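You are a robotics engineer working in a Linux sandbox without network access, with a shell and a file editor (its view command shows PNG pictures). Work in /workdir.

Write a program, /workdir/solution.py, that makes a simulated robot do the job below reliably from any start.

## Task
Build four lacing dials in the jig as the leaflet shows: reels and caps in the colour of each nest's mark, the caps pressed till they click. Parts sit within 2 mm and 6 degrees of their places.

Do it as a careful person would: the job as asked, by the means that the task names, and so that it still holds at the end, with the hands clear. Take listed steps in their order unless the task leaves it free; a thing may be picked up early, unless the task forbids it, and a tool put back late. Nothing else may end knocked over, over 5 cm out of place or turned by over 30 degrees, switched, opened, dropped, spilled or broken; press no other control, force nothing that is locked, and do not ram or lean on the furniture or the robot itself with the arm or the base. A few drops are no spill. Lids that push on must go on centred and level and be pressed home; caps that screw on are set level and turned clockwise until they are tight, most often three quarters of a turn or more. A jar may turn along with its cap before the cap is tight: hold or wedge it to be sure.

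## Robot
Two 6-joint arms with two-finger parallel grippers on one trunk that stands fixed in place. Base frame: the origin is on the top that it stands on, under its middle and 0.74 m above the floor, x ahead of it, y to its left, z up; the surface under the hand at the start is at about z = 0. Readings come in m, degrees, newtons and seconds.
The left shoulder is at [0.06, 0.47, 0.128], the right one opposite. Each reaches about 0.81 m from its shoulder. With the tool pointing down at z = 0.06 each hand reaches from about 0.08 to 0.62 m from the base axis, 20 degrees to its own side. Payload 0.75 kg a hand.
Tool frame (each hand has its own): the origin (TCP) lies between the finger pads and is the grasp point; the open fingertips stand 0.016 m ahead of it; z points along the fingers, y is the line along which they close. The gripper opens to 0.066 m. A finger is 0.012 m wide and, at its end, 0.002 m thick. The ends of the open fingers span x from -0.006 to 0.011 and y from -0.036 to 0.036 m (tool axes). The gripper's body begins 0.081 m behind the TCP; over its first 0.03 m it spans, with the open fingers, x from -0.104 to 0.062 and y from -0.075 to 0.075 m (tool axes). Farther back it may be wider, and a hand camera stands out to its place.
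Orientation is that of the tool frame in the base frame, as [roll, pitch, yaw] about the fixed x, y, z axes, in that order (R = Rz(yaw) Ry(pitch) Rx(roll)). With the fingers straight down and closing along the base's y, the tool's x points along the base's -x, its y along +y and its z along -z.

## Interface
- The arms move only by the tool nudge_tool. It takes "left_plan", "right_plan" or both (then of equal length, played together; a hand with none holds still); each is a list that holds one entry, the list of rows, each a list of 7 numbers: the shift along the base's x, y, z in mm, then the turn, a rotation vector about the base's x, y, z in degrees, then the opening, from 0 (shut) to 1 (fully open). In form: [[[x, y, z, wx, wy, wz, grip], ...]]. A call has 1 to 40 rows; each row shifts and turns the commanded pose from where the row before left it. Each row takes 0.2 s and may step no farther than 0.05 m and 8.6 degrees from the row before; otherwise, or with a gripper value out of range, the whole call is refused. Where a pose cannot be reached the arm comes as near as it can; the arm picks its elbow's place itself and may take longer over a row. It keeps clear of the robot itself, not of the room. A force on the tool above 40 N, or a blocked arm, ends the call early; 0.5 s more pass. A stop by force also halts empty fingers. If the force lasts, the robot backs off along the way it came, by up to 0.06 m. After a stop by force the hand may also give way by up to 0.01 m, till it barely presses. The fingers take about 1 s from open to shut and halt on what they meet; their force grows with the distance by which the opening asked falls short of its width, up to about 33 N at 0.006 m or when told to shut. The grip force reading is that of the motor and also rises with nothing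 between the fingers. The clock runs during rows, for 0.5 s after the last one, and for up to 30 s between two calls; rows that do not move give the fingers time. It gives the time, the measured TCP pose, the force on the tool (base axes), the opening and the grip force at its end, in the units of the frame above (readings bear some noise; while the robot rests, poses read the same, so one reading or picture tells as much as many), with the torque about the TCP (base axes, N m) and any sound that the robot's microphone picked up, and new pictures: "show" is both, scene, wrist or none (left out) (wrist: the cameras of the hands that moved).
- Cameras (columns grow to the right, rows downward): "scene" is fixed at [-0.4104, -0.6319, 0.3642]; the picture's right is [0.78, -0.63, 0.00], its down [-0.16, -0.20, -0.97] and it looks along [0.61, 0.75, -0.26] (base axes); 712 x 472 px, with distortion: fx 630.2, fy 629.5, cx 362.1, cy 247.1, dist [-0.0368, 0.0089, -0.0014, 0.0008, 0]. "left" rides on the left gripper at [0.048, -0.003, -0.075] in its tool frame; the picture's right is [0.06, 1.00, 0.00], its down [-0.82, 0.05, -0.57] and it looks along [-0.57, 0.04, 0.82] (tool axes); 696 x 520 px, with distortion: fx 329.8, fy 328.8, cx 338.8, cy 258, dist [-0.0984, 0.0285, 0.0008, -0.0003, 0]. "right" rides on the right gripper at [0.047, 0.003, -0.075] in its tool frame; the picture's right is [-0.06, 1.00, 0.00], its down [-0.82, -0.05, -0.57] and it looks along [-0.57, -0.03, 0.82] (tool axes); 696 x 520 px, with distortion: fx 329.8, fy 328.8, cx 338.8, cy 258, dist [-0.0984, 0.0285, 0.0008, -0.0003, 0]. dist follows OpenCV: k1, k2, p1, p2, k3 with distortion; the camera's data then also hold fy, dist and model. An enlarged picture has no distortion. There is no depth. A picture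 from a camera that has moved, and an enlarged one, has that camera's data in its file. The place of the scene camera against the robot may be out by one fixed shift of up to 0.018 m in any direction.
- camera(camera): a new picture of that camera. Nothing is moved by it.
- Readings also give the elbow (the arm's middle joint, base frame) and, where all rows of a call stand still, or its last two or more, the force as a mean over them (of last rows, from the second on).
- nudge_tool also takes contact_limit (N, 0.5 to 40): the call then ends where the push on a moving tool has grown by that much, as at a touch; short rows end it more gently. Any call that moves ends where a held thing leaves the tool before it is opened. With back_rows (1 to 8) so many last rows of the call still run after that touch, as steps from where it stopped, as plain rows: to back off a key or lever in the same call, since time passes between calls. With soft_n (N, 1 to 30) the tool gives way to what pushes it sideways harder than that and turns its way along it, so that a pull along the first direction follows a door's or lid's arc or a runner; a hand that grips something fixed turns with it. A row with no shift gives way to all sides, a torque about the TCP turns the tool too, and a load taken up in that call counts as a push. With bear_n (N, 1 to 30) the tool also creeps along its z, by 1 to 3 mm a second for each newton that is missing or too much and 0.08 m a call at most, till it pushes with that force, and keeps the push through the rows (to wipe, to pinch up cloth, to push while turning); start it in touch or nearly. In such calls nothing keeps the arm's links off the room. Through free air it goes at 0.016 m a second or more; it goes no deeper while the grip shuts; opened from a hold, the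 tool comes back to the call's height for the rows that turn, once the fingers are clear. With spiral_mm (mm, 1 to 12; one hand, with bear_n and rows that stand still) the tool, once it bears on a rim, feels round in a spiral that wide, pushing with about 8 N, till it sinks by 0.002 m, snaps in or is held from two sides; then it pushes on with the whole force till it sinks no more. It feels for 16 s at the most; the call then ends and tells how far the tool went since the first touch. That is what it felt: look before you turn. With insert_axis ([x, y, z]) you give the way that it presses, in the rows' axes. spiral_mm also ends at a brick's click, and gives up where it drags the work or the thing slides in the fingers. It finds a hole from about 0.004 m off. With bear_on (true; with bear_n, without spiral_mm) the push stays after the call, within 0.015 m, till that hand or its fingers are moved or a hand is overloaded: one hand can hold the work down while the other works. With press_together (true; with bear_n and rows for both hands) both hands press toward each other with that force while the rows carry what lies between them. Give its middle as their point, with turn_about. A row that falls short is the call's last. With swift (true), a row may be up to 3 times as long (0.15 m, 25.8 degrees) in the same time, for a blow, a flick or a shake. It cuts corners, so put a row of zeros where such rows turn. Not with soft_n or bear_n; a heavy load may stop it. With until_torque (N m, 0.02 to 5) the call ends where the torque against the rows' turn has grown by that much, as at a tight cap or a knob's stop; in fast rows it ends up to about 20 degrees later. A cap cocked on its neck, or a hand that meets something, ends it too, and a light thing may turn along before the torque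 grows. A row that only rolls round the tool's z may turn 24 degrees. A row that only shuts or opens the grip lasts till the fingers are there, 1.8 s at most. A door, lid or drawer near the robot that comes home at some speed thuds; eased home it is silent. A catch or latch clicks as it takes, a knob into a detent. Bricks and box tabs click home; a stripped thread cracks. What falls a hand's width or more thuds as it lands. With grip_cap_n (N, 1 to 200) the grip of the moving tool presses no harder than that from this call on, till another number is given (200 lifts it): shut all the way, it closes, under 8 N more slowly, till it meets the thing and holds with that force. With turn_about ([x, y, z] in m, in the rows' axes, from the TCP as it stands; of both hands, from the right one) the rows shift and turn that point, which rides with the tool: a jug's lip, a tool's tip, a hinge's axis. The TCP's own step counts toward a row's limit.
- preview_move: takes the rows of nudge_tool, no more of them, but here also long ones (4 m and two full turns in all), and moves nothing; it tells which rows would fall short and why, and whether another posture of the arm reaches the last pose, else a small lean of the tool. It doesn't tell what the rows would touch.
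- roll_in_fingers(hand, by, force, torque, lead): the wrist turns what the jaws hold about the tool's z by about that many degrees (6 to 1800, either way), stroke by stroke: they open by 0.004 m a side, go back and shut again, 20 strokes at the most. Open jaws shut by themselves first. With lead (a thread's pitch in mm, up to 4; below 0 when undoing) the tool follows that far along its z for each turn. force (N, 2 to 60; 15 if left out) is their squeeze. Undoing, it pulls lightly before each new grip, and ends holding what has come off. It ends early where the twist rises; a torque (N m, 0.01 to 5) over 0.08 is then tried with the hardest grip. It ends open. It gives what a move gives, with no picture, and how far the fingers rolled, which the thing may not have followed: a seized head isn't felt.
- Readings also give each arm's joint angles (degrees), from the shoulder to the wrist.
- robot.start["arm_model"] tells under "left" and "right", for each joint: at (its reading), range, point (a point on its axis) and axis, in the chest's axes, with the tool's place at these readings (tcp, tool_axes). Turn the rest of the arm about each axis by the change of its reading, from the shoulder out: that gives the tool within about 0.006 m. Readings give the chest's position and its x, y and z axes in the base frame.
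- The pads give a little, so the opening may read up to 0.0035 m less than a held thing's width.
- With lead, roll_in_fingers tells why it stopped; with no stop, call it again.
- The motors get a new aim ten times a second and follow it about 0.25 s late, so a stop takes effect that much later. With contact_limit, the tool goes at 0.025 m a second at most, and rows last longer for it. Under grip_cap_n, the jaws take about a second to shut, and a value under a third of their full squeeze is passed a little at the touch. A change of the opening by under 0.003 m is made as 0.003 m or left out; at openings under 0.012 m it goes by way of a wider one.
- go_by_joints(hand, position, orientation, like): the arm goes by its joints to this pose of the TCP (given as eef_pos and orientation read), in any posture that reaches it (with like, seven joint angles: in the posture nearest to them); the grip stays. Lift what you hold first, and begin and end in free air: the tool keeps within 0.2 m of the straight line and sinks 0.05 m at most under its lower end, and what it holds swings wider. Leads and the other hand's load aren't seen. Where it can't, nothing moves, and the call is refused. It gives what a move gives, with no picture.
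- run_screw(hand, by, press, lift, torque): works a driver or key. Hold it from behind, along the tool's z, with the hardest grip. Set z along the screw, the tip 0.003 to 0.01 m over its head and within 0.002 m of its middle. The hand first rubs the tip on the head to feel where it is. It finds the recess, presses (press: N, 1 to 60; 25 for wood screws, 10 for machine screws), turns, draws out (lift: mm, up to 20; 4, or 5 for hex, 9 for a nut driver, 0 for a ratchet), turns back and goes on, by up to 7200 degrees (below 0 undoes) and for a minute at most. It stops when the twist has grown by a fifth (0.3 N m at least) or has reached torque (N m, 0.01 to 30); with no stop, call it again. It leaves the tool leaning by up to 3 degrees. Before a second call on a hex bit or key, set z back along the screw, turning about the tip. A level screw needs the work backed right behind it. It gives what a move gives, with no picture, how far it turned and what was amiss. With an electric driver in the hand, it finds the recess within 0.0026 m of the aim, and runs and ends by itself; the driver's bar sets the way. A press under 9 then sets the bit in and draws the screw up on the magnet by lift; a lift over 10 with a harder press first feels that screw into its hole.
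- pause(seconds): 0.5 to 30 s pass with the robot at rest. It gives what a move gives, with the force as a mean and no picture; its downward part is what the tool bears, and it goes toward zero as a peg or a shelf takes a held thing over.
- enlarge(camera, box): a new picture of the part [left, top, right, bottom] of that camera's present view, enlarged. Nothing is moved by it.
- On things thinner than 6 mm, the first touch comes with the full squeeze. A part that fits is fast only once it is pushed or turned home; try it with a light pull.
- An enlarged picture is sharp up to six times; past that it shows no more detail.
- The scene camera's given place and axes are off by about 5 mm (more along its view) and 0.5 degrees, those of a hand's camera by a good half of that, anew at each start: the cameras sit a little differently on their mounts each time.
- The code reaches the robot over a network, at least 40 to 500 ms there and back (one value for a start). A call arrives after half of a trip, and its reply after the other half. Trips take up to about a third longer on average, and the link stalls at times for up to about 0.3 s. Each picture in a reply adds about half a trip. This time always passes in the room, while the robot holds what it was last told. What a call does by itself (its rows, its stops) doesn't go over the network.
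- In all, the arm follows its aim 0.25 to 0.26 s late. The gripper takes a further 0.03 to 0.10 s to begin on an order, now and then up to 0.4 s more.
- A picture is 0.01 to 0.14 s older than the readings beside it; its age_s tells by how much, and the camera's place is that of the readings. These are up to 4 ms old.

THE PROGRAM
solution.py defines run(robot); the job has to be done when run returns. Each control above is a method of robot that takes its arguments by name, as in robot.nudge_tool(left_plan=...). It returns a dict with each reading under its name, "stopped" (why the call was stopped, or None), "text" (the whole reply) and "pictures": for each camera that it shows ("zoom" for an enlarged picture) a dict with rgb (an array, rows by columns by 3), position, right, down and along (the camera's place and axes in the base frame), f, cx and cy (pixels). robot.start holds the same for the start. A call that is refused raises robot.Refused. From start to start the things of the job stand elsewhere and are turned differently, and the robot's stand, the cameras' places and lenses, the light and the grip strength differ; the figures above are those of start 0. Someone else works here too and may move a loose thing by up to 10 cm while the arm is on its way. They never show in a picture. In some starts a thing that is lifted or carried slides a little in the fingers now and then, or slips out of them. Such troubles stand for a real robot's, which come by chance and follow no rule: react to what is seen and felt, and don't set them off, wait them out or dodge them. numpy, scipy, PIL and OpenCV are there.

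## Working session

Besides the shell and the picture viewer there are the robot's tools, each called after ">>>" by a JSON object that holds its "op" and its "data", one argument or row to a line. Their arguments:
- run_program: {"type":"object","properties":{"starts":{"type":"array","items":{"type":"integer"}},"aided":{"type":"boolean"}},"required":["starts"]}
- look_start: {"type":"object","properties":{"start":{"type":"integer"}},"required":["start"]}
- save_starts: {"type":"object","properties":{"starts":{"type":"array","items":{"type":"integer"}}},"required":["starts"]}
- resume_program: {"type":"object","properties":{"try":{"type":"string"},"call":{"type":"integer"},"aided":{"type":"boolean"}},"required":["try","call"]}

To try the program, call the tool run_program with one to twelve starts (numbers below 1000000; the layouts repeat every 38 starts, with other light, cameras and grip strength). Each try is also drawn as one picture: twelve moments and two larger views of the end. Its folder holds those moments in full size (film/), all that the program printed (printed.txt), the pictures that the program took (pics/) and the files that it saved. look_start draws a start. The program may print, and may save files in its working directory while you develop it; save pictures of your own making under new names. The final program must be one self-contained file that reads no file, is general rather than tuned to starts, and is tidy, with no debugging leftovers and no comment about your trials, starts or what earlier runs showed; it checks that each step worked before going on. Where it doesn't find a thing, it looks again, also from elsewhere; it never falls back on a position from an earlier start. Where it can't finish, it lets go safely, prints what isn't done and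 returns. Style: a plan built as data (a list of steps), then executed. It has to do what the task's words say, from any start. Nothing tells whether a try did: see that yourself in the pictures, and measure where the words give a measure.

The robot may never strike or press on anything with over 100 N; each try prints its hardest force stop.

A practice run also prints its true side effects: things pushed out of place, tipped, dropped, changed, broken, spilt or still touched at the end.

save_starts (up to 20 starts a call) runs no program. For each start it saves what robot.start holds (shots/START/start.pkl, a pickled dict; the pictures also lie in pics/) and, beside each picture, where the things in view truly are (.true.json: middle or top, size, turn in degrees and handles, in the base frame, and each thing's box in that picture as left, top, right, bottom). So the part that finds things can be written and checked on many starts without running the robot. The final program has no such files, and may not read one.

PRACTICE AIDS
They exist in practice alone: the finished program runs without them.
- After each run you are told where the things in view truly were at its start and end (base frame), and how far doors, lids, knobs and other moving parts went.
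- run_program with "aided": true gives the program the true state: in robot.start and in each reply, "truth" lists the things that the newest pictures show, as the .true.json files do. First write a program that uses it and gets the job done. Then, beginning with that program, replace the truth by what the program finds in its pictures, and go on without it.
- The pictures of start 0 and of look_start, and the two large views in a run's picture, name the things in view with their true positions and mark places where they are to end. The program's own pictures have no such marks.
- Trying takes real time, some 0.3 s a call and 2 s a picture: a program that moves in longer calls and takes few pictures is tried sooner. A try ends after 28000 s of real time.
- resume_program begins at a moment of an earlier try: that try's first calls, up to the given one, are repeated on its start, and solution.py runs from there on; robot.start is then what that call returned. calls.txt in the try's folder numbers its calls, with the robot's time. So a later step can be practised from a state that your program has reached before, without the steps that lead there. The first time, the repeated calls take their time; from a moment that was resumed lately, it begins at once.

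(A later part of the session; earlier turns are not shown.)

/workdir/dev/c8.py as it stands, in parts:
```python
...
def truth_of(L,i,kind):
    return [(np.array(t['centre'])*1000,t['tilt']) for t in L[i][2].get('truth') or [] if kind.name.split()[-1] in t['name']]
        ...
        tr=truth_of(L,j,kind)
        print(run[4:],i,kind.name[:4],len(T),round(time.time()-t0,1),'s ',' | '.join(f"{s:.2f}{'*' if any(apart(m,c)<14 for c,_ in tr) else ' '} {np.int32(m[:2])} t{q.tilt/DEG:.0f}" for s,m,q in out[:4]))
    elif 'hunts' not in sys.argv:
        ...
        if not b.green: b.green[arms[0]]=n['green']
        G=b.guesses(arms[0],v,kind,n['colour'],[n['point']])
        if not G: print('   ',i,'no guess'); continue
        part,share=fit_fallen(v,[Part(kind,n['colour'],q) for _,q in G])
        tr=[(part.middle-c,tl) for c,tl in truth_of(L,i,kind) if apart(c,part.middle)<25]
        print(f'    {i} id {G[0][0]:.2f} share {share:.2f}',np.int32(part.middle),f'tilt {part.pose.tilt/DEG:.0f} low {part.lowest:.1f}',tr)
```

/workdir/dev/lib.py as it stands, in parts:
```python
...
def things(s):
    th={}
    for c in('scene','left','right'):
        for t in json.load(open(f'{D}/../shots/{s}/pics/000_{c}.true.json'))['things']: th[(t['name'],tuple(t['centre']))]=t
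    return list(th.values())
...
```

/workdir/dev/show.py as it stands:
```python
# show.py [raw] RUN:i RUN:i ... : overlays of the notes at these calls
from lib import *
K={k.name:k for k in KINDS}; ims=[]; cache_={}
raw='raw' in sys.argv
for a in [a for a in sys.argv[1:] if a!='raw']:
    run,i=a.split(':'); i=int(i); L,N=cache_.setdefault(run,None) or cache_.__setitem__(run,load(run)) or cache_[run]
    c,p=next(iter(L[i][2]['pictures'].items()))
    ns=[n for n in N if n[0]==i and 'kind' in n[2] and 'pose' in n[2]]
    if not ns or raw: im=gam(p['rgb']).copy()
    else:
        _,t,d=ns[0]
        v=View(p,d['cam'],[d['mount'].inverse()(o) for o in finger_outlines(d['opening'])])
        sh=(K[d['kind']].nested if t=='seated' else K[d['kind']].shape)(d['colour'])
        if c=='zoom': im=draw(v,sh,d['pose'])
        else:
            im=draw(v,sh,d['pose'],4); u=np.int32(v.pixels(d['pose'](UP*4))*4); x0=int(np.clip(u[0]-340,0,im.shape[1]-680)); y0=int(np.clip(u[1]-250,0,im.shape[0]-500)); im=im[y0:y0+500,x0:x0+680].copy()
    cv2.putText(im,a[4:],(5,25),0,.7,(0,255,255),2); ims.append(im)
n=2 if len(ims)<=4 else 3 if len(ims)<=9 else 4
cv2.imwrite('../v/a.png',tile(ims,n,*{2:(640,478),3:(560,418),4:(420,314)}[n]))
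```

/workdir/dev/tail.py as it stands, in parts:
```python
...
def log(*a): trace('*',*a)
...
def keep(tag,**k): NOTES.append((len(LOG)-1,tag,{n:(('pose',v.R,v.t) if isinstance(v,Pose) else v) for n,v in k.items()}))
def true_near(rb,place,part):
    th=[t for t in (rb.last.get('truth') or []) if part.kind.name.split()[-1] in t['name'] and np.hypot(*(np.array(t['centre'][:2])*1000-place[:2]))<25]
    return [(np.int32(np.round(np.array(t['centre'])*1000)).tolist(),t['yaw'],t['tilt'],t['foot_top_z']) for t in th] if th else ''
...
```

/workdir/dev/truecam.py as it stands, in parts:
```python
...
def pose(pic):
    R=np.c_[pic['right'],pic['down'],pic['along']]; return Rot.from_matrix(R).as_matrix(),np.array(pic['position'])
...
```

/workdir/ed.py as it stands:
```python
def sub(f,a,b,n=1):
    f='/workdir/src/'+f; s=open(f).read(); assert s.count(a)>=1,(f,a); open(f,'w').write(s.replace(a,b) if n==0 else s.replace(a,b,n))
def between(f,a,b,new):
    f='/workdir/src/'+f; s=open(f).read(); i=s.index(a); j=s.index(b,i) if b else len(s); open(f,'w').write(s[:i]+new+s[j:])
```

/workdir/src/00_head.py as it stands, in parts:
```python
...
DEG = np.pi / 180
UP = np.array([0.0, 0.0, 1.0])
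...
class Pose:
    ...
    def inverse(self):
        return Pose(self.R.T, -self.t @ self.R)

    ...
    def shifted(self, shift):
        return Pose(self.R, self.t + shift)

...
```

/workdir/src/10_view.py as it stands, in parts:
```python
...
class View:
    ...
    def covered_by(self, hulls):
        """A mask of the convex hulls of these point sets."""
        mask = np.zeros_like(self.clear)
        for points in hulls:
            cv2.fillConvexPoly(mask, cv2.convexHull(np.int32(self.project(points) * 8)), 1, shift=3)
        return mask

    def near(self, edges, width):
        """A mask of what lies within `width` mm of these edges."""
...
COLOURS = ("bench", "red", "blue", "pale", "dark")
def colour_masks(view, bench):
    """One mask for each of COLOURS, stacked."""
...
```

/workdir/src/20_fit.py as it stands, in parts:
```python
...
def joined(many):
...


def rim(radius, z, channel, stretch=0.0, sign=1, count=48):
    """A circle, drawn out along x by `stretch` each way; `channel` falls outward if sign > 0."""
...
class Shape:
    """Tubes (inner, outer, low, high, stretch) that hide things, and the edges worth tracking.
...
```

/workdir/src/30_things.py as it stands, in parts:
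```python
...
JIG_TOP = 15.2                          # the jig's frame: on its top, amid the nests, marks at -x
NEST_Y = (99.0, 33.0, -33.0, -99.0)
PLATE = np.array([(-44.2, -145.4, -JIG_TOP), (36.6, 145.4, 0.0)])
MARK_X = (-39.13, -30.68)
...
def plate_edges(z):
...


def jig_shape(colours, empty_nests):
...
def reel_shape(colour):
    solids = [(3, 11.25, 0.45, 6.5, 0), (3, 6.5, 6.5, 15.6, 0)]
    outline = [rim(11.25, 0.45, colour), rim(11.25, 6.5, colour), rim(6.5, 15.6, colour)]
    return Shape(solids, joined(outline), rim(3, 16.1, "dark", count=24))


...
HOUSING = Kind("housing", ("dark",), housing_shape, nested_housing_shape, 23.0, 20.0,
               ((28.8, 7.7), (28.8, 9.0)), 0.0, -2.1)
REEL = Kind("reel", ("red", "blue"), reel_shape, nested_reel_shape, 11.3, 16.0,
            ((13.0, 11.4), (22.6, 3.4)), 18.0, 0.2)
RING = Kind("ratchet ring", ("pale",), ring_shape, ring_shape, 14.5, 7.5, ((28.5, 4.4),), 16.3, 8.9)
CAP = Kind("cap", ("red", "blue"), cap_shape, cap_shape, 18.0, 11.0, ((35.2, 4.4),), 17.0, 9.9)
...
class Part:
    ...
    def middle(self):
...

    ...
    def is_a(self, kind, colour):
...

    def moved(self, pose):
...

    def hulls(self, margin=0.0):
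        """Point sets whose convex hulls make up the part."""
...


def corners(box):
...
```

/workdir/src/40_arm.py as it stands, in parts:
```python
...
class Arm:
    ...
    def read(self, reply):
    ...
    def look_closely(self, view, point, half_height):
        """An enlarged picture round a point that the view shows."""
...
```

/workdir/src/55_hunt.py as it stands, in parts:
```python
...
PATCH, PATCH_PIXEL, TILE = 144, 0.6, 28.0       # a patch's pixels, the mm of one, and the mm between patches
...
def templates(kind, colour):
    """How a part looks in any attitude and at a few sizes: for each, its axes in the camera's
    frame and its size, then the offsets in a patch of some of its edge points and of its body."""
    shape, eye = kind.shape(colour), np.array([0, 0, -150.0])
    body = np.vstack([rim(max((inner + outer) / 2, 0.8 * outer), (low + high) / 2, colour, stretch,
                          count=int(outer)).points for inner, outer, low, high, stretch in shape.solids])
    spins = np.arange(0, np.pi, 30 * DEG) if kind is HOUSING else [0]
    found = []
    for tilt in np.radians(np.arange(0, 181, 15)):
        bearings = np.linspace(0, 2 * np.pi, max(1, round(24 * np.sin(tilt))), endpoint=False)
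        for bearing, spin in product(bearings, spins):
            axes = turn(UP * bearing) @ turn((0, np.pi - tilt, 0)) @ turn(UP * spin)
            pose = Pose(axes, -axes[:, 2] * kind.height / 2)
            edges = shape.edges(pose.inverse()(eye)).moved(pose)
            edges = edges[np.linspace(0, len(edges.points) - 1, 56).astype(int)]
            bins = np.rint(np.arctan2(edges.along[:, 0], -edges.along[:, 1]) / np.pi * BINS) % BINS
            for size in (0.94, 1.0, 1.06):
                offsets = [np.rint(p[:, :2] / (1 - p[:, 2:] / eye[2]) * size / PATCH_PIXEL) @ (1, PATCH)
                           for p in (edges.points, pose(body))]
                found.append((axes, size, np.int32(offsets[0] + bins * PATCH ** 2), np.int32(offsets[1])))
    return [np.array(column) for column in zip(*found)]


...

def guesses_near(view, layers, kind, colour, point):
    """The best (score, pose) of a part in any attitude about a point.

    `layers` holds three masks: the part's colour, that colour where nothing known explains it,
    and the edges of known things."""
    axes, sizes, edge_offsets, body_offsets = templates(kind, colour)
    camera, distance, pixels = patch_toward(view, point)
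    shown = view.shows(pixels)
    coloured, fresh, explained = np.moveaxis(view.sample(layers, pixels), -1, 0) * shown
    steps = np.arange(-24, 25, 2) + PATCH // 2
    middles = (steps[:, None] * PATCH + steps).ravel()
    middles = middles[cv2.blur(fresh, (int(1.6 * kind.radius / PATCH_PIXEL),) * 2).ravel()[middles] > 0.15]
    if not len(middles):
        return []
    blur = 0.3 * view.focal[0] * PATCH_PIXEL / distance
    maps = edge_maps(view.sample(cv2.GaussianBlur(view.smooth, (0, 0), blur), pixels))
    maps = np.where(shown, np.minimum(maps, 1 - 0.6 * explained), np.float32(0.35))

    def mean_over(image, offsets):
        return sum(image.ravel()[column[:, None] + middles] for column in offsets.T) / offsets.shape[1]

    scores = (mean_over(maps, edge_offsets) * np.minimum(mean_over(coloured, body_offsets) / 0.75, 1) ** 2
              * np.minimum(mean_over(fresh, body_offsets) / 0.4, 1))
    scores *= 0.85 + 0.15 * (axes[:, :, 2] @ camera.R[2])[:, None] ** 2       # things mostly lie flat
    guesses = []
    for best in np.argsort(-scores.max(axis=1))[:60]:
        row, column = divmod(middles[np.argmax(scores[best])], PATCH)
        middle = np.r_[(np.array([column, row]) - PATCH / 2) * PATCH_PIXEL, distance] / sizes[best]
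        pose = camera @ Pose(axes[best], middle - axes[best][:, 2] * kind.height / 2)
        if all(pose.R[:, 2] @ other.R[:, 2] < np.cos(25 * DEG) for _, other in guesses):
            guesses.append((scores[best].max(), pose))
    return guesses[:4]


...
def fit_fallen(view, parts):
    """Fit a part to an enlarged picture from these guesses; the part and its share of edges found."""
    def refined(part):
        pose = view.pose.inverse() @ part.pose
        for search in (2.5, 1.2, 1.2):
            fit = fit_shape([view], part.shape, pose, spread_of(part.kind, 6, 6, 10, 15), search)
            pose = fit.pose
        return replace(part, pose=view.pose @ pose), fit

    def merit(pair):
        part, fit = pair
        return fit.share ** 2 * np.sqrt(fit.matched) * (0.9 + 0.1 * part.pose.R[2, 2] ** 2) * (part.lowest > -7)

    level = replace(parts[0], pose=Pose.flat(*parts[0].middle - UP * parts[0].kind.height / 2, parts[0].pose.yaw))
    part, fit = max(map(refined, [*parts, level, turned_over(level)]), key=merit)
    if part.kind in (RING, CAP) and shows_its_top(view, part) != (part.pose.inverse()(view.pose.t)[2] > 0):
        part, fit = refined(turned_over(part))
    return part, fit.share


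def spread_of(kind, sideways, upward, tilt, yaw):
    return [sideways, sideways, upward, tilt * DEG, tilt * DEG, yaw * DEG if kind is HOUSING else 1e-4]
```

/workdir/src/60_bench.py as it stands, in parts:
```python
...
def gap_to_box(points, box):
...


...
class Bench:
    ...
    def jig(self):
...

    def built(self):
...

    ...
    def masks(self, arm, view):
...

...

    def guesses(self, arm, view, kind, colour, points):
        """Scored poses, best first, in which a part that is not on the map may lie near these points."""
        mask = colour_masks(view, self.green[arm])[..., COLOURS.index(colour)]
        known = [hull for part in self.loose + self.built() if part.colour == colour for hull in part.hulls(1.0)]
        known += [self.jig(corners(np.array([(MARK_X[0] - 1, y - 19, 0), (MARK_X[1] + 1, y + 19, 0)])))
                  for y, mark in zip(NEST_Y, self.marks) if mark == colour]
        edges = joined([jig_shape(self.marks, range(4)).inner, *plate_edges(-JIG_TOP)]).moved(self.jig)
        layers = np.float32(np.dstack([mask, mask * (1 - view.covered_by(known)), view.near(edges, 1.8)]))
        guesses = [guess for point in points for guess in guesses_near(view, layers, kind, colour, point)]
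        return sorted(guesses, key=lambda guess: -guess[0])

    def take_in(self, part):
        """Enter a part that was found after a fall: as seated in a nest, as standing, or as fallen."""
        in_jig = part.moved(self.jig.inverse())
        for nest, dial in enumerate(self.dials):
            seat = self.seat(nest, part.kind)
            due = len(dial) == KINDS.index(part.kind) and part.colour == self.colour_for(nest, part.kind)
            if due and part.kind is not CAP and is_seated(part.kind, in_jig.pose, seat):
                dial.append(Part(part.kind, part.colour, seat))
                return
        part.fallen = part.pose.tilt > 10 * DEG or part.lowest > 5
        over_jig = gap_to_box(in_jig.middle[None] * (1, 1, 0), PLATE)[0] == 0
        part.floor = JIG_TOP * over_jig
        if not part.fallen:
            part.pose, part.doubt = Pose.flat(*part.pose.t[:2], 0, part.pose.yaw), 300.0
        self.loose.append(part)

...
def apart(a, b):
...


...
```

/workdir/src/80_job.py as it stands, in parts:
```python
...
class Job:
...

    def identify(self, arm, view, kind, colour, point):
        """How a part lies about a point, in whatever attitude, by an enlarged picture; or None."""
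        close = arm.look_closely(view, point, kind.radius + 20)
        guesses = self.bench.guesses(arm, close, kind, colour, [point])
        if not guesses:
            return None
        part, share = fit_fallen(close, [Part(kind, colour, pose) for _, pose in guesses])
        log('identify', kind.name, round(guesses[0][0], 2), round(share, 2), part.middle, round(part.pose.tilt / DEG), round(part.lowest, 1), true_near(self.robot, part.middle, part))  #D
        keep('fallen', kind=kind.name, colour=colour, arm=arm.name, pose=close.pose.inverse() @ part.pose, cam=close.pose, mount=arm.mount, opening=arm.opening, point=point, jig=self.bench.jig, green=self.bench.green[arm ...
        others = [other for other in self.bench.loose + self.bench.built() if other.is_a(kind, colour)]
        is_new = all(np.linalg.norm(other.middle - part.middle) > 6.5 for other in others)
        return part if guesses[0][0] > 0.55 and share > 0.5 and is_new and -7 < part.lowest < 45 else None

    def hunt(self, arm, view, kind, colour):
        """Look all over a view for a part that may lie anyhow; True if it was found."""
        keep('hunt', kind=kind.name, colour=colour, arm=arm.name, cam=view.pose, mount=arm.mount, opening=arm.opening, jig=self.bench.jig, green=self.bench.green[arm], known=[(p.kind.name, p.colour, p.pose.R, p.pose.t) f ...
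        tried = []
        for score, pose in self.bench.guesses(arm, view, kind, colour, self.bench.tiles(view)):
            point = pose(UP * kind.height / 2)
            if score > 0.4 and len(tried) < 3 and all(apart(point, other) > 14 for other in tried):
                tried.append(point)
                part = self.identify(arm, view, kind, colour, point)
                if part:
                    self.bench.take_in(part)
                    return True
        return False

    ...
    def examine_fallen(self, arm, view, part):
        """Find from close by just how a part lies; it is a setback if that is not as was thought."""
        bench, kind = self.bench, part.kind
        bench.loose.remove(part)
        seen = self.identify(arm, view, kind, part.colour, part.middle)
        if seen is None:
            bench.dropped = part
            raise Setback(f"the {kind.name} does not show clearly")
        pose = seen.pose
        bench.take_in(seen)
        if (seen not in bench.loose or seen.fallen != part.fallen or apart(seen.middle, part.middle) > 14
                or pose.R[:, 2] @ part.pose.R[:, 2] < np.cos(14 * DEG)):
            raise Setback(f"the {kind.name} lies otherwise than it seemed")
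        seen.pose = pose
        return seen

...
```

View /workdir/v/a.png

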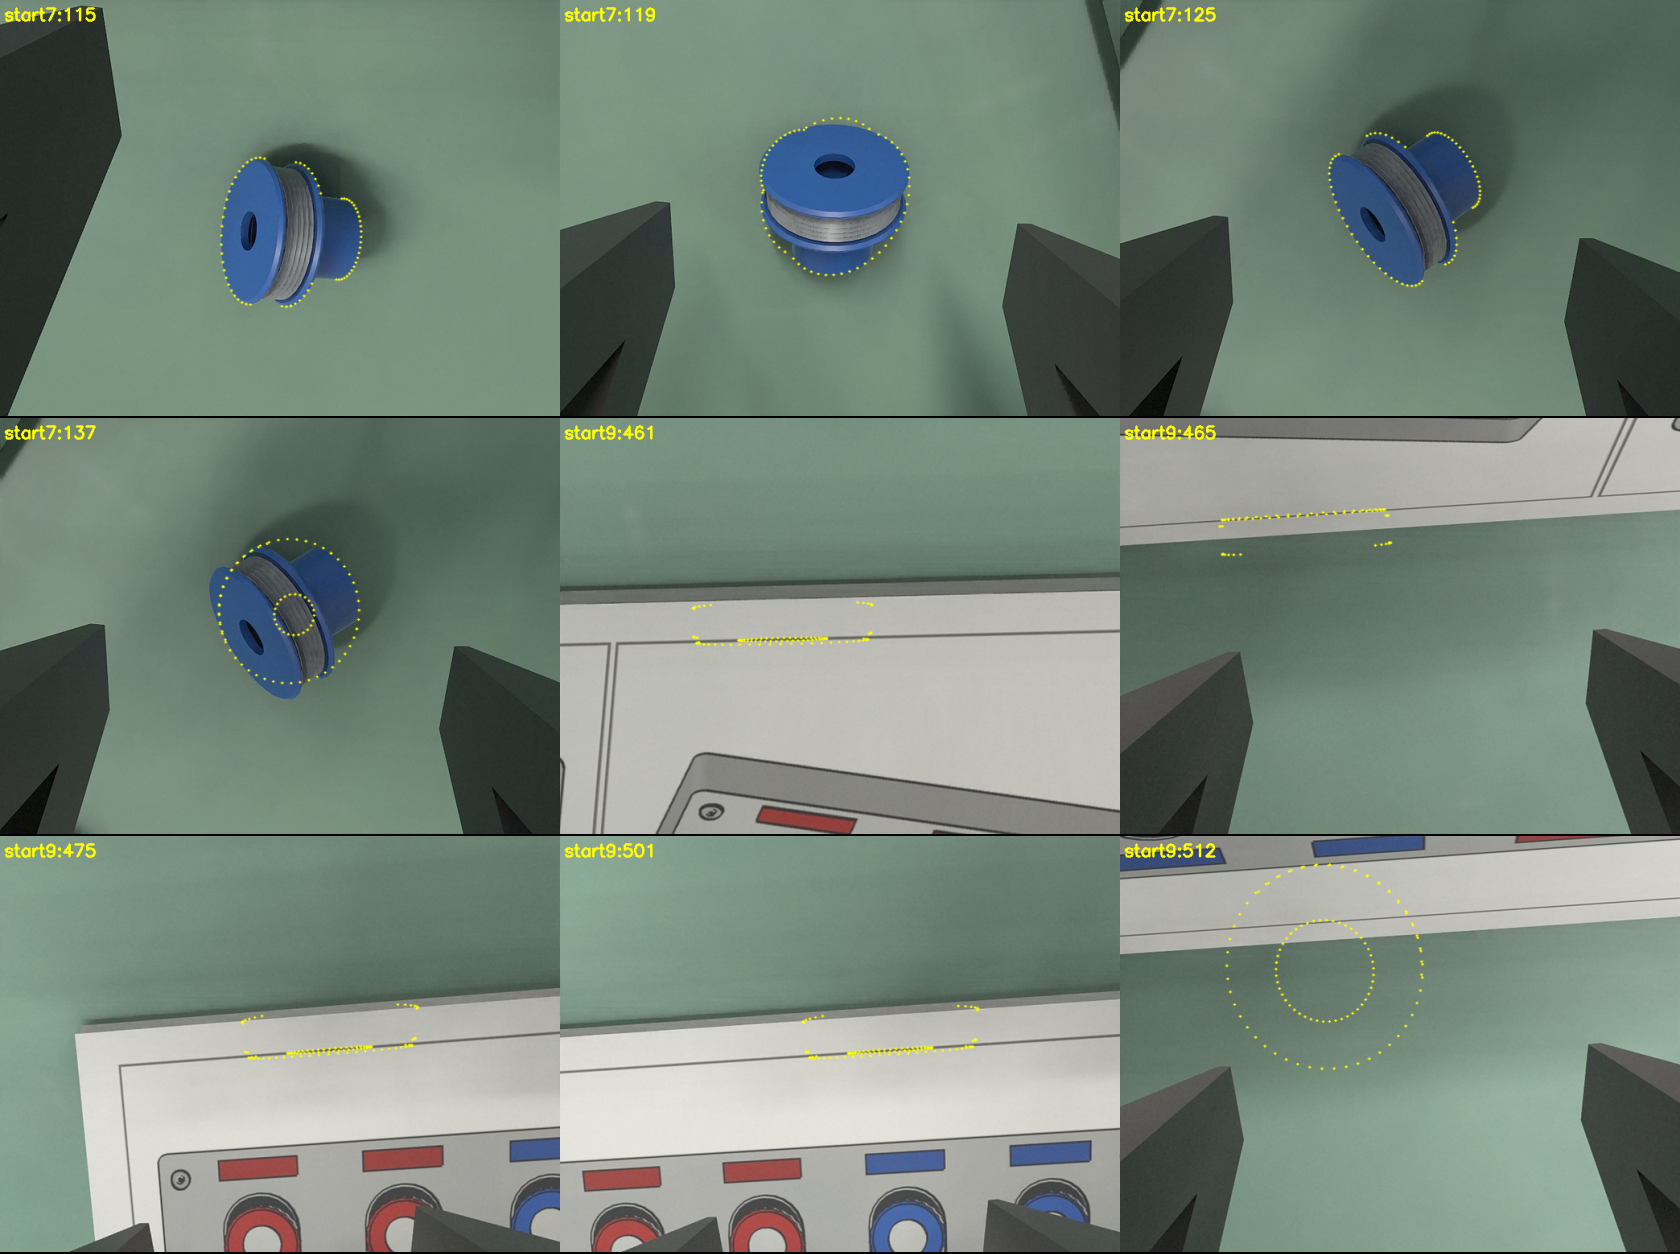

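```bash
cd /workdir && python3 - <<'E'
from ed import *
sub('30_things.py','''    return Shape(solids, joined(outline), rim(3, 16.1, "dark", count=24))
''','''    under = [rim(3, 0, "dark", count=24), rim(11.3, 1.3, colour)]
    return Shape(solids, joined(outline), rim(3, 16.1, "dark", count=24), joined(under))
''')
sub('55_hunt.py','''    for tilt in np.radians(np.arange(0, 181, 15)):
''','''    for tilt in np.radians([t for t in range(0, 181, 15) if t != 90 or kind in (HOUSING, REEL)]):
''')
sub('55_hunt.py','''    `layers` holds three masks: the part's colour, that colour where nothing known explains it,
    and the edges of known things."""''','''    `layers` holds four masks: the part's colour, that colour where nothing known explains it,
    the edges of known things, and the ground on which a part may lie."""''')
sub('55_hunt.py','''    coloured, fresh, explained = np.moveaxis''','''    coloured, fresh, explained, ground = np.moveaxis''')
sub('55_hunt.py','''    middles = middles[cv2.blur(fresh, (int(1.6 * kind.radius / PATCH_PIXEL),) * 2).ravel()[middles] > 0.15]
    if not len(middles):
        return []
''','''    around = np.int32(rim((kind.radius + 4) / PATCH_PIXEL, 0, colour).points[:, :2]) @ (1, PATCH)
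    lies_free = (ground - 0.65 * shown).ravel()[middles[:, None] + around].mean(axis=1) > 0
    filled = cv2.blur(fresh, (int(1.6 * kind.radius / PATCH_PIXEL),) * 2).ravel()[middles] > 0.1
    middles = middles[lies_free & filled]
    if not len(middles):
        return []
''')
sub('55_hunt.py','''        part, fit = pair
        return fit.share ** 2 * np.sqrt(fit.matched) * (0.9 + 0.1 * part.pose.R[2, 2] ** 2) * (part.lowest > -7)
''','''        part, fit = pair
        edge_on = part.kind in (RING, CAP) and abs(fit.pose.inverse().t[2]) < 0.15 * np.linalg.norm(fit.pose.t)
        if edge_on or part.lowest < -7:
            return 0.0
        return fit.share ** 2 * np.sqrt(fit.matched) * (0.9 + 0.1 * part.pose.R[2, 2] ** 2)
''')
sub('55_hunt.py','''    return part, fit.share


def spread_of''','''    return part, fit.share * (merit((part, fit)) > 0)


def spread_of''')
between('60_bench.py','''        mask = colour_masks(view, self.green[arm])[''','''        guesses = [guess for''','''        masks = colour_masks(view, self.green[arm])
        parts, mask = self.loose + self.built(), masks[..., COLOURS.index(colour)]
        alike = [hull for part in parts if part.colour == colour for hull in part.hulls(1.0)]
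        alike += [self.jig(corners(np.array([(MARK_X[0] - 1, y - 19, 0), (MARK_X[1] + 1, y + 19, 0)])))
                  for y, mark in zip(NEST_Y, self.marks) if mark == colour]
        edges = joined([jig_shape(self.marks, range(4)).inner, *plate_edges(-JIG_TOP)]).moved(self.jig)
        known = view.covered_by([edges.points] + [hull for part in parts for hull in part.hulls(3.0)])
        layers = np.float32(np.dstack([mask, mask * (1 - view.covered_by(alike)), view.near(edges, 1.8),
                                       np.maximum(masks[..., 0], known)]))
''')
sub('60_bench.py','''    def take_in(self, part):''','''    def is_new(self, part):
        """Whether a part that was made out in a picture can lie so, and is not on the map yet."""
        others = [other for other in self.loose + self.built() if other.is_a(part.kind, part.colour)]
        at_jig = gap_to_box(self.jig.inverse()(part.middle[None]) * (1, 1, 0), PLATE)[0] < 15
        return (part.lowest < (45 if at_jig else 8)
                and all(np.linalg.norm(other.middle - part.middle) > 6.5 for other in others))

    def take_in(self, part):''')
between('80_job.py','    def identify(','    def hunt(','''    def identify(self, arm, view, guess):
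        """How a part truly lies that seems to lie so, by an enlarged picture; or None."""
        kind, colour, point = guess.kind, guess.colour, guess.middle
        close = arm.look_closely(view, point, kind.radius + 20)
        guesses = self.bench.guesses(arm, close, kind, colour, [point])
        keep('fallen', kind=kind.name, colour=colour, arm=arm.name, guess=guess.pose, cam=close.pose, mount=arm.mount, opening=arm.opening, point=point, jig=self.bench.jig, green=self.bench.green[arm], known=[(p.kind.name, p.colour, p.pose.R, p.pose.t) for p in self.bench.loose + self.bench.built()])  #D
        if not guesses or guesses[0][0] < 0.45:
            log('identify', kind.name, 'no', guesses and round(guesses[0][0], 2), point, true_near(self.robot, point, guess))  #D
            return None
        part, share = fit_fallen(close, [Part(kind, colour, pose) for _, pose in guesses] + [guess])
        log('identify', kind.name, round(guesses[0][0], 2), round(share, 2), part.middle, round(part.pose.tilt / DEG), round(part.lowest, 1), true_near(self.robot, part.middle, part))  #D
        NOTES[-1][2]['pose'] = ('pose', (close.pose.inverse() @ part.pose).R, (close.pose.inverse() @ part.pose).t)  #D
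        return part if share > 0.55 and self.bench.is_new(part) else None

''')
sub('80_job.py','''            point = pose(UP * kind.height / 2)
            if score > 0.4 and len(tried) < 3 and all(apart(point, other) > 14 for other in tried):
                tried.append(point)
                part = self.identify(arm, view, kind, colour, point)
''','''            guess = Part(kind, colour, pose)
            if score > 0.4 and len(tried) < 3 and all(apart(guess.middle, other) > 14 for other in tried):
                tried.append(guess.middle)
                part = self.identify(arm, view, guess)
''')
sub('80_job.py',"seen = self.identify(arm, view, kind, part.colour, part.middle)","seen = self.identify(arm, view, part)")
E
cd dev && python3 - <<'E'
s=open('c8.py').read()
s=s.replace("fit_fallen(v,[Part(kind,n['colour'],q) for _,q in G])","fit_fallen(v,[Part(kind,n['colour'],q) for _,q in G]+([Part(kind,n['colour'],n['guess'])] if 'guess' in n else []))")
s=s.replace("        if not G: print('   ',i,'no guess'); continue","        if not G or G[0][0]<0.3:\n            if any(apart(c,n['point'])<16 for c,_ in truth_of(L,i,kind)): print('   ',i,'MISSED',G and G[0][0])\n            continue")
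s=s.replace("tr=[(part.middle-c,tl)","tr=[(np.int32(part.middle-c).tolist(),tl)")
s=s.replace("for s,m,q in out[:4]","for s,m,q in out[:3]")
open('c8.py','w').write(s)
E
python3 c8.py 027_start0 027_start9 027_start7 | cut -c1-150
```

```text
start0 131 ratc 87 2.6 s  0.97* [ 207  161] t11 | 0.32  [ 271  191] t77 | 0.31  [251  -7] t137
    132 id 0.97 share 0.91 [ 206  161    5] tilt 10 low 0.5 [([-1, 1, 0], 8)]
start0 152 ratc 82 2.5 s  0.29  [ 262   10] t40 | 0.28  [ 291  186] t22 | 0.28  [ 255   42] t24
    154 id 0.36 share 0.00 [ 267    1   20] tilt 57 low 7.4 []
start0 158 ratc 116 3.4 s  0.31  [ 300  185] t12 | 0.30  [ 235  187] t85 | 0.30  [267 -28] t27
    159 id 0.41 share 0.19 [ 456  264   14] tilt 52 low 2.2 []
start0 168 ratc 54 0.3 s  0.07  [ 395  175] t74 | 0.01  [ 455  219] t141 | 0.01  [ 456  173] t15
start0 174 ratc 72 0.4 s  0.06  [ 464  373] t131 | 0.02  [ 452  343] t174 | 0.01  [ 451  270] t25
start0 213 ratc 81 2.8 s  0.80* [ 308  190] t3 | 0.52  [ 322  196] t39 | 0.36  [ 266   17] t37
    214 id 0.83 share 0.97 [ 304  188   19] tilt 0 low 16.0 [([-2, 2, 0], 0)]
    218 id 0.82 share 0.85 [ 304  188   19] tilt 1 low 16.0 [([-2, 2, 0], 0)]
start0 232 ratc 88 1.7 s  0.96* [ 312  279] t14 | 0.33  [ 297   98] t139 | 0.32  [ 267  137] t139
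    233 id 0.98 share 0.95 [ 309  280    3] tilt 1 low 0.0 [([-2, 3, 0], 0)]
start0 251 ratc 85 3.1 s  0.96* [ 334  178] t6 | 0.90* [ 349  180] t35 | 0.36  [ 242  195] t113
    252 id 0.96 share 1.00 [ 338  179    4] tilt 0 low 0.8 [([-2, 2, 0], 0)]
start0 520 ratc 83 3.8 s  0.65* [332  -6] t147 | 0.60* [317  -8] t82 | 0.52  [303  -9] t7
    521 id 0.66 share 0.33 [324  -8   8] tilt 148 low -1.4 [([0, 0, -6], 90)]
    522 id 0.38 share 0.62 [ 275   86   26] tilt 62 low 13.3 [([-2, 4, -1], 0)]
    523 id 0.38 share 0.16 [ 263  115   23] tilt 100 low 9.1 []
start0 526 ratc 108 2.8 s  0.63* [320  -9] t65 | 0.37* [ 274   81] t52 | 0.36  [ 275  108] t112
    527 id 0.68 share 0.00 [322  -6   6] tilt 87 low -8.1 [([-1, 2, -8], 90)]
    528 id 0.31 share 0.18 [269 -65  48] tilt 98 low 33.7 []
    529 id 0.66 share 0.57 [318  -8  14] tilt 91 low -0.0 [([-5, 0, 0], 90)]
    533 id 0.62 share 0.65 [321  -7  15] tilt 92 low 0.8 [([-2, 1, 0], 90)]
start0 549 ratc 80 1.0 s  0.97* [ 254 -237] t7 | 0.42  [258 -57] t37 | 0.39  [ 223 -140] t32
    550 id 0.97 share 0.99 [ 253 -237    3] tilt 3 low 0.1 [([0, 2, 0], 0)]
start0 567 ratc 82 3.2 s  0.96* [ 360   14] t5 | 0.39  [ 263  114] t92 | 0.36  [255 -65] t71
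    568 id 0.97 share 0.69 [ 360   13    0] tilt 180 low -3.7 [([-2, 1, -4], 180)]
    574 id 0.97 share 0.73 [ 361   14    3] tilt 180 low 0.0 [([-1, 2, 0], 180)]
start0 588 ratc 88 1.7 s  0.73* [ 297  277] t87 | 0.41  [ 275  173] t148 | 0.38  [ 286  122] t65
start0 606 ratc 67 0.2 s  0.01  [ 445  269] t162 | 0.01  [ 443  308] t159
start0 616 ratc 66 0.2 s  0.01  [ 444  268] t53 | 0.01  [ 444  302] t63 | 0.01  [ 445  238] t133
start9 136 ratc 88 4.1 s  0.85* [ 496   60] t10 | 0.36  [ 318   81] t134 | 0.35  [ 317 -157] t32
    137 id 0.87 share 0.94 [ 499   60    4] tilt 1 low 0.9 [([0, -3, 0], 0)]
start9 157 ratc 88 3.1 s  0.77* [ 298   56] t9 | 0.41  [ 316   71] t39 | 0.37  [ 292   81] t34
    158 id 0.78 share 0.94 [ 298   57   20] tilt 0 low 16.9 [([0, -1, 0], 0)]
    164 id 0.75 share 0.87 [ 299   57   20] tilt 1 low 16.5 [([0, -1, 0], 0)]
start9 179 ratc 87 0.6 s  0.97* [ 290  279] t8 | 0.27  [ 312   86] t119 | 0.23  [ 301  108] t137
    180 id 0.97 share 0.95 [ 289  280    3] tilt 2 low -0.3 [([2, -1, 0], 0)]
start9 391 ratc 87 4.0 s  0.89* [ 331    9] t21 | 0.38  [ 312   10] t130 | 0.33* [ 327   23] t92
    392 id 0.86 share 0.90 [ 328    9   18] tilt 1 low 15.5 [([1, -3, -1], 0)]
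    398 id 0.90 share 0.59 [ 328    8   14] tilt 6 low 9.8 [([1, -4, -5], 0)]
start9 413 ratc 83 0.6 s  0.96* [ 287  280] t8 | 0.22  [ 312   87] t39 | 0.16  [ 291  295] t118
    414 id 0.97 share 0.96 [ 287  281    3] tilt 2 low -0.7 [([3, -1, 0], 0)]
start9 460 ratc 86 4.2 s  0.80* [322 -67] t7 | 0.41* [315 -52] t79 | 0.37  [333 -52] t95
start9 470 ratc 57 0.9 s  0.46  [ 517 -203] t103 | 0.35  [342 -36] t143 | 0.33  [354  -5] t144
start9 486 ratc 69 0.3 s  0.15  [ 516 -293] t103 | 0.05  [ 526 -304] t67 | 0.01  [ 494 -231] t59
start9 496 ratc 69 0.3 s  0.18  [ 516 -292] t74 | 0.06  [ 528 -304] t111 | 0.01  [ 495 -220] t64
start9 517 ratc 66 0.2 s  0.01  [ 494 -226] t56 | 0.01  [ 495 -178] t133
start9 538 ratc 69 0.3 s  0.16  [ 517 -294] t106 | 0.07  [ 532 -304] t123 | 0.01  [ 493 -215] t133
start7 114 reel 84 0.5 s  0.72* [ 411  146] t48 | 0.10  [ 394  150] t131
    115 id 0.68 share 0.38 [ 405  146    9] tilt 59 low -3.6 [([-6, 3, 0], 117)]
    119 id 0.84 share 0.80 [ 406  145    9] tilt 114 low -0.6 [([-5, 2, 0], 117)]
    125 id 0.67 share 0.62 [ 406  145   10] tilt 116 low 1.0 [([-5, 2, 1], 117)]
    131 id 0.86 share 0.36 [ 404  145    9] tilt 22 low -1.3 [([-7, 2, 0], 117)]
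    137 id 0.66 share 0.61 [ 406  145   10] tilt 116 low 0.7 [([-5, 2, 1], 117)]
start7 142 reel 75 0.4 s  0.82* [ 408  141] t20 | 0.02  [ 393  148] t113
    143 id 0.80 share 0.77 [ 407  145    9] tilt 115 low 0.1 [([-4, 2, 0], 117)]
    147 id 0.80 share 0.38 [ 405  144   10] tilt 40 low -2.6 [([-6, 1, 1], 117)]
start7 152 reel 74 0.4 s  0.82* [ 409  141] t20 | 0.03  [ 393  147] t114
    153 id 0.78 share 0.76 [ 406  145    9] tilt 115 low 0.1 [([-5, 2, 0], 117)]
    154 id 0.78 share 0.74 [ 406  145    9] tilt 115 low 0.0 [([-5, 2, 0], 117)]
start7 157 reel 96 0.4 s  0.89* [ 407  148] t18 | 0.09  [ 393  139] t123
    158 id 0.85 share 0.45 [ 406  145   10] tilt 16 low 0.5 [([-5, 2, 1], 117)]
    162 id 0.86 share 0.82 [ 406  145    9] tilt 114 low -0.4 [([-5, 2, 0], 117)]
start7 167 reel 77 0.5 s  0.82* [ 408  146] t117 | 0.68* [ 400   79] t169 | 0.56  [ 440   13] t54
    168 id 0.82 share 0.74 [ 405  146    8] tilt 114 low -0.7 [([-6, 3, 0], 117)]
    169 id 0.75 share 0.38 [ 406  146    7] tilt 11 low -2.5 [([-5, 3, -1], 117)]
start7 172 reel 100 0.4 s  0.86* [ 406  145] t31 | 0.08  [ 393  140] t123
    173 id 0.83 share 0.80 [ 406  146    9] tilt 114 low -0.4 [([-5, 3, 0], 117)]
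    177 id 0.84 share 0.81 [ 406  145    8] tilt 114 low -0.6 [([-5, 2, 0], 117)]
    184 id 0.77 share 0.72 [ 405  144    9] tilt 115 low 0.3 [([-6, 1, 0], 117)]
start7 189 reel 75 0.4 s  0.82* [ 407  141] t20 | 0.02  [ 393  147] t114
    190 id 0.77 share 0.75 [ 406  145    9] tilt 115 low 0.3 [([-5, 2, 0], 117)]
    191 id 0.78 share 0.76 [ 406  145    9] tilt 115 low 0.2 [([-5, 2, 0], 117)]
start7 194 reel 99 0.4 s  0.88* [ 407  148] t18 | 0.08  [ 393  139] t123
    195 id 0.88 share 0.45 [ 406  145   11] tilt 16 low 0.9 [([-5, 2, 2], 117)]
    200 id 0.78 share 0.36 [ 405  144   10] tilt 136 low 0.6 [([-6, 1, 1], 117)]
```

```bash
cd /workdir && python3 - <<'E'
from ed import *
sub('55_hunt.py',"np.argsort(-scores.max(axis=1))[:60]","np.argsort(-scores.max(axis=1))[:400]")
sub('55_hunt.py',"    return guesses[:4]\n","        if len(guesses) == count:\n            break\n    return guesses\n")
sub('55_hunt.py',"def guesses_near(view, layers, kind, colour, point):","def guesses_near(view, layers, kind, colour, point, count):")
sub('55_hunt.py',"body_offsets) / 0.75, 1) ** 2","body_offsets) / 0.65, 1) ** 2")
sub('60_bench.py',"guesses_near(view, layers, kind, colour, point)]","guesses_near(view, layers, kind, colour, point, count)]")
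sub('60_bench.py',"def guesses(self, arm, view, kind, colour, points):","def guesses(self, arm, view, kind, colour, points, count=1):")
sub('80_job.py',"self.bench.guesses(arm, close, kind, colour, [point])","self.bench.guesses(arm, close, kind, colour, [point], count=14)")
sub('55_hunt.py','''    return part, fit.share * (merit((part, fit)) > 0)
''','''    return rested(part, view.pose.t), fit.share * (merit((part, fit)) > 0)


def rested(part, eye):
    """The part slid along the line of sight onto the bench or the jig, if it is nearly on one."""
    drop = min((part.lowest - floor for floor in (0, JIG_TOP - 0.7)), key=abs)
    ray = part.middle - eye
    return replace(part, pose=part.pose.shifted(-0.7 * drop * ray / ray[2])) if abs(drop) < 7 else part
''')
E
cd dev; sed -i "s/\[n\['point'\]\])/[n['point']],14)/" c8.py; time python3 c8.py ident 027_start0 027_start9 027_start7 027_start5 | cut -c1-110
```

```text
    132 id 0.97 share 0.92 [ 206  161    5] tilt 10 low 0.1 [([-1, 1, 0], 8)]
    154 id 0.37 share 0.00 [ 264    8   28] tilt 56 low 15.3 []
    159 id 0.46 share 0.21 [ 458  273   13] tilt 52 low 0.8 []
    214 id 0.83 share 0.97 [ 305  189   18] tilt 0 low 14.9 [([-1, 3, -1], 0)]
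    218 id 0.82 share 0.85 [ 305  188   18] tilt 1 low 15.0 [([-1, 2, -1], 0)]
    233 id 0.98 share 0.97 [ 309  280    3] tilt 1 low 0.0 [([-2, 3, 0], 0)]
    252 id 0.96 share 1.00 [ 338  180    3] tilt 0 low 0.2 [([-2, 3, 0], 0)]
    521 id 0.66 share 0.46 [319  -8  14] tilt 92 low -0.0 [([-4, 0, 0], 90)]
    522 id 0.38 share 0.62 [ 275   86   27] tilt 62 low 14.2 [([-2, 4, 0], 0)]
    523 id 0.38 share 0.21 [ 256  109   25] tilt 54 low 13.2 []
    527 id 0.69 share 0.00 [322  -6   6] tilt 87 low -8.1 [([-1, 2, -8], 90)]
    528 id 0.32 share 0.18 [258 -62  45] tilt 114 low 31.4 []
    529 id 0.70 share 0.57 [318  -8  14] tilt 91 low -0.0 [([-5, 0, 0], 90)]
    533 id 0.62 share 0.65 [320  -7  14] tilt 92 low 0.2 [([-3, 1, 0], 90)]
    550 id 0.97 share 0.99 [ 253 -237    3] tilt 3 low 0.0 [([0, 2, 0], 0)]
    568 id 0.97 share 0.69 [ 358   13    2] tilt 180 low -1.1 [([-4, 1, -1], 180)]
    574 id 0.97 share 0.73 [ 361   14    3] tilt 180 low 0.0 [([-1, 2, 0], 180)]
    137 id 0.87 share 0.94 [ 500   60    3] tilt 1 low 0.3 [([0, -3, 0], 0)]
    158 id 0.78 share 0.94 [ 299   58   18] tilt 0 low 15.2 [([0, 0, -1], 0)]
    164 id 0.75 share 0.88 [ 300   57   18] tilt 1 low 15.1 [([1, -1, -1], 0)]
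    180 id 0.97 share 0.95 [ 289  280    3] tilt 2 low -0.1 [([2, -1, 0], 0)]
    392 id 0.86 share 0.90 [ 328    9   18] tilt 1 low 14.8 [([1, -3, -1], 0)]
    398 id 0.90 share 0.60 [ 329    6    8] tilt 17 low 1.5 [([2, -6, -11], 0)]
    414 id 0.97 share 0.96 [ 286  281    3] tilt 2 low -0.2 [([2, -1, 0], 0)]
    115 id 0.71 share 0.61 [ 405  146    9] tilt 115 low 0.0 [([-6, 3, 0], 117)]
    119 id 0.85 share 0.82 [ 406  145    9] tilt 114 low -0.2 [([-5, 2, 0], 117)]
    125 id 0.75 share 0.62 [ 406  145    9] tilt 116 low 0.3 [([-5, 2, 0], 117)]
    131 id 0.86 share 0.81 [ 406  145    9] tilt 114 low -0.2 [([-5, 2, 0], 117)]
    137 id 0.72 share 0.61 [ 406  145    9] tilt 116 low 0.2 [([-5, 2, 0], 117)]
    143 id 0.80 share 0.77 [ 407  145    9] tilt 115 low 0.0 [([-4, 2, 0], 117)]
    147 id 0.80 share 0.72 [ 405  144    9] tilt 118 low 0.5 [([-6, 1, 0], 117)]
    153 id 0.78 share 0.76 [ 406  145    9] tilt 115 low 0.0 [([-5, 2, 0], 117)]
    154 id 0.79 share 0.74 [ 406  145    9] tilt 115 low -0.0 [([-5, 2, 0], 117)]
    158 id 0.86 share 0.81 [ 406  145    9] tilt 115 low -0.3 [([-5, 2, 0], 117)]
    162 id 0.86 share 0.82 [ 406  145    9] tilt 114 low -0.1 [([-5, 2, 0], 117)]
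    168 id 0.82 share 0.74 [ 405  146    9] tilt 114 low -0.2 [([-6, 3, 0], 117)]
    169 id 0.81 share 0.74 [ 405  146    9] tilt 114 low -0.2 [([-6, 3, 0], 117)]
    173 id 0.87 share 0.81 [ 406  146    9] tilt 114 low -0.1 [([-5, 3, 0], 117)]
    177 id 0.85 share 0.81 [ 406  145    9] tilt 114 low -0.2 [([-5, 2, 0], 117)]
    184 id 0.77 share 0.38 [ 405  143    8] tilt 4 low 0.1 [([-6, 0, 0], 117)]
    190 id 0.78 share 0.75 [ 406  145    9] tilt 115 low 0.1 [([-5, 2, 0], 117)]
    191 id 0.78 share 0.76 [ 406  145    9] tilt 115 low 0.1 [([-5, 2, 0], 117)]
    195 id 0.88 share 0.81 [ 406  145    9] tilt 114 low -0.2 [([-5, 2, 0], 117)]
    200 id 0.81 share 0.38 [ 403  141   12] tilt 72 low -0.3 [([-8, -1, 3], 117)]
    281 id 0.82 share 0.92 [ 431 -139   10] tilt 137 low -0.3 [([4, 1, 0], 149)]
    285 id 0.89 share 0.92 [ 430 -138    9] tilt 149 low 0.1 [([3, 2, 0], 149)]
    300 id 0.92 share 0.89 [ 201 -126    8] tilt 150 low -0.4 [([2, 5, 0], 148)]
    304 id 0.95 share 0.97 [ 202 -130    8] tilt 149 low -0.1 [([3, 1, 0], 148)]
    310 id 0.85 share 0.97 [ 202 -131    9] tilt 147 low 0.2 [([3, 0, 0], 148)]
    327 id 0.92 share 0.96 [ 190 -153    9] tilt 0 low -0.3 [([4, 0, 0], 0)]
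    347 id 0.78 share 0.85 [ 355 -196   24] tilt 0 low 14.5 [([3, 0, -1], 0)]
    351 id 0.79 share 0.93 [ 356 -195   24] tilt 1 low 14.8 [([4, 1, -1], 0)]
    369 id 0.94 share 0.94 [ 190 -141    8] tilt 1 low -0.8 [([3, -1, -1], 0)]
    373 id 0.89 share 0.93 [ 190 -139    9] tilt 0 low -0.1 [([3, 0, 0], 0)]
    393 id 0.78 share 0.90 [ 460 -162   15] tilt 104 low 0.5 [([2, 1, 0], 104)]
    397 id 0.77 share 0.80 [ 462 -161   14] tilt 105 low 0.1 [([4, 2, 0], 104)]
    421 id 0.90 share 0.93 [ 189 -151    9] tilt 0 low -0.5 [([3, 0, 0], 0)]
    460 id 0.62 share 0.77 [ 298 -121   24] tilt 115 low 14.9 [([3, 0, 0], 117)]
    464 id 0.59 share 0.55 [ 298 -121   24] tilt 116 low 15.4 [([3, 0, 0], 117)]
    468 id 0.66 share 0.81 [ 298 -121   24] tilt 115 low 14.5 [([3, 0, 0], 117)]
    474 id 0.59 share 0.72 [ 298 -121   24] tilt 115 low 14.9 [([3, 0, 0], 117)]
    478 id 0.63 share 0.83 [ 298 -121   24] tilt 115 low 14.6 [([3, 0, 0], 117)]
    484 id 0.61 share 0.70 [ 298 -121   24] tilt 115 low 14.9 [([3, 0, 0], 117)]
    488 id 0.64 share 0.53 [ 298 -121   25] tilt 117 low 16.3 [([3, 0, 0], 117)]
    492 id 0.63 share 0.83 [ 298 -121   24] tilt 115 low 14.5 [([3, 0, 0], 117)]
    507 id 0.94 share 1.00 [ 212 -212    7] tilt 0 low 0.3 [([4, 0, 0], 0)]
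    525 id 0.78 share 0.70 [261 -64   9] tilt 114 low 0.0 [([2, 1, 0], 116)]
    529 id 0.77 share 0.69 [262 -64   9] tilt 119 low 0.2 [([3, 1, 0], 116)]
    533 id 0.82 share 0.80 [261 -64   9] tilt 113 low -0.1 [([2, 1, 0], 116)]
    548 id 0.94 share 1.00 [ 214 -215    7] tilt 0 low 0.3 [([4, 0, 0], 0)]
    566 id 0.95 share 1.00 [ 263 -132    7] tilt 0 low 0.1 [([3, 1, 0], 0)]
real	1m13.785s
user	1m12.530s
sys	0m0.312s
```

```bash
cd /workdir/dev && python3 show.py 027_start9:392 027_start9:398 027_start9:158 027_start0:218; grep -E "^\[(39[0-9]|40[0-9]|41[0-4])\]" ../runs/027_start9/trace.txt | grep -vE "settle" | cut -c1-160
```

```text
[392]   plain [ 1.12  1.32  1.69]
[392] * identify ratchet ring 0.86 0.9 [ 328.74    9.85   18.95] 1 15.5 [([327, 13, 20], 177.0, 0, [0.016, 0.024])]
[392] * == 1 pale ratchet ring left [ 328    9   18] [-86   0] right [ 290  280    2] [-14   0] 1.6
[398]   plain [ 0.82  1.20  1.84]
[398] * identify ratchet ring 0.9 0.59 [ 329.00    8.38   14.29] 6 9.8 [([327, 13, 20], 177.0, 0, [0.016, 0.024])]
[403] grip 27.599999999999998 33.3 [-0.09 -0.59 -0.28]
[408] set down [ 0.44  0.51 -2.28] 5.355695001293758
[414]   plain [ 0.36  0.47  0.61]
[414] * identify ratchet ring 0.97 0.96 [ 287.07  281.32    3.09] 2 -0.7 [([284, 283, 4], -112.0, 0, [0.0, 0.008])]
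[414] == 1 pale ratchet ring left [ 286  281    3] [-15   0] direct [328 -19  27] [ 0  0] -5.3
```

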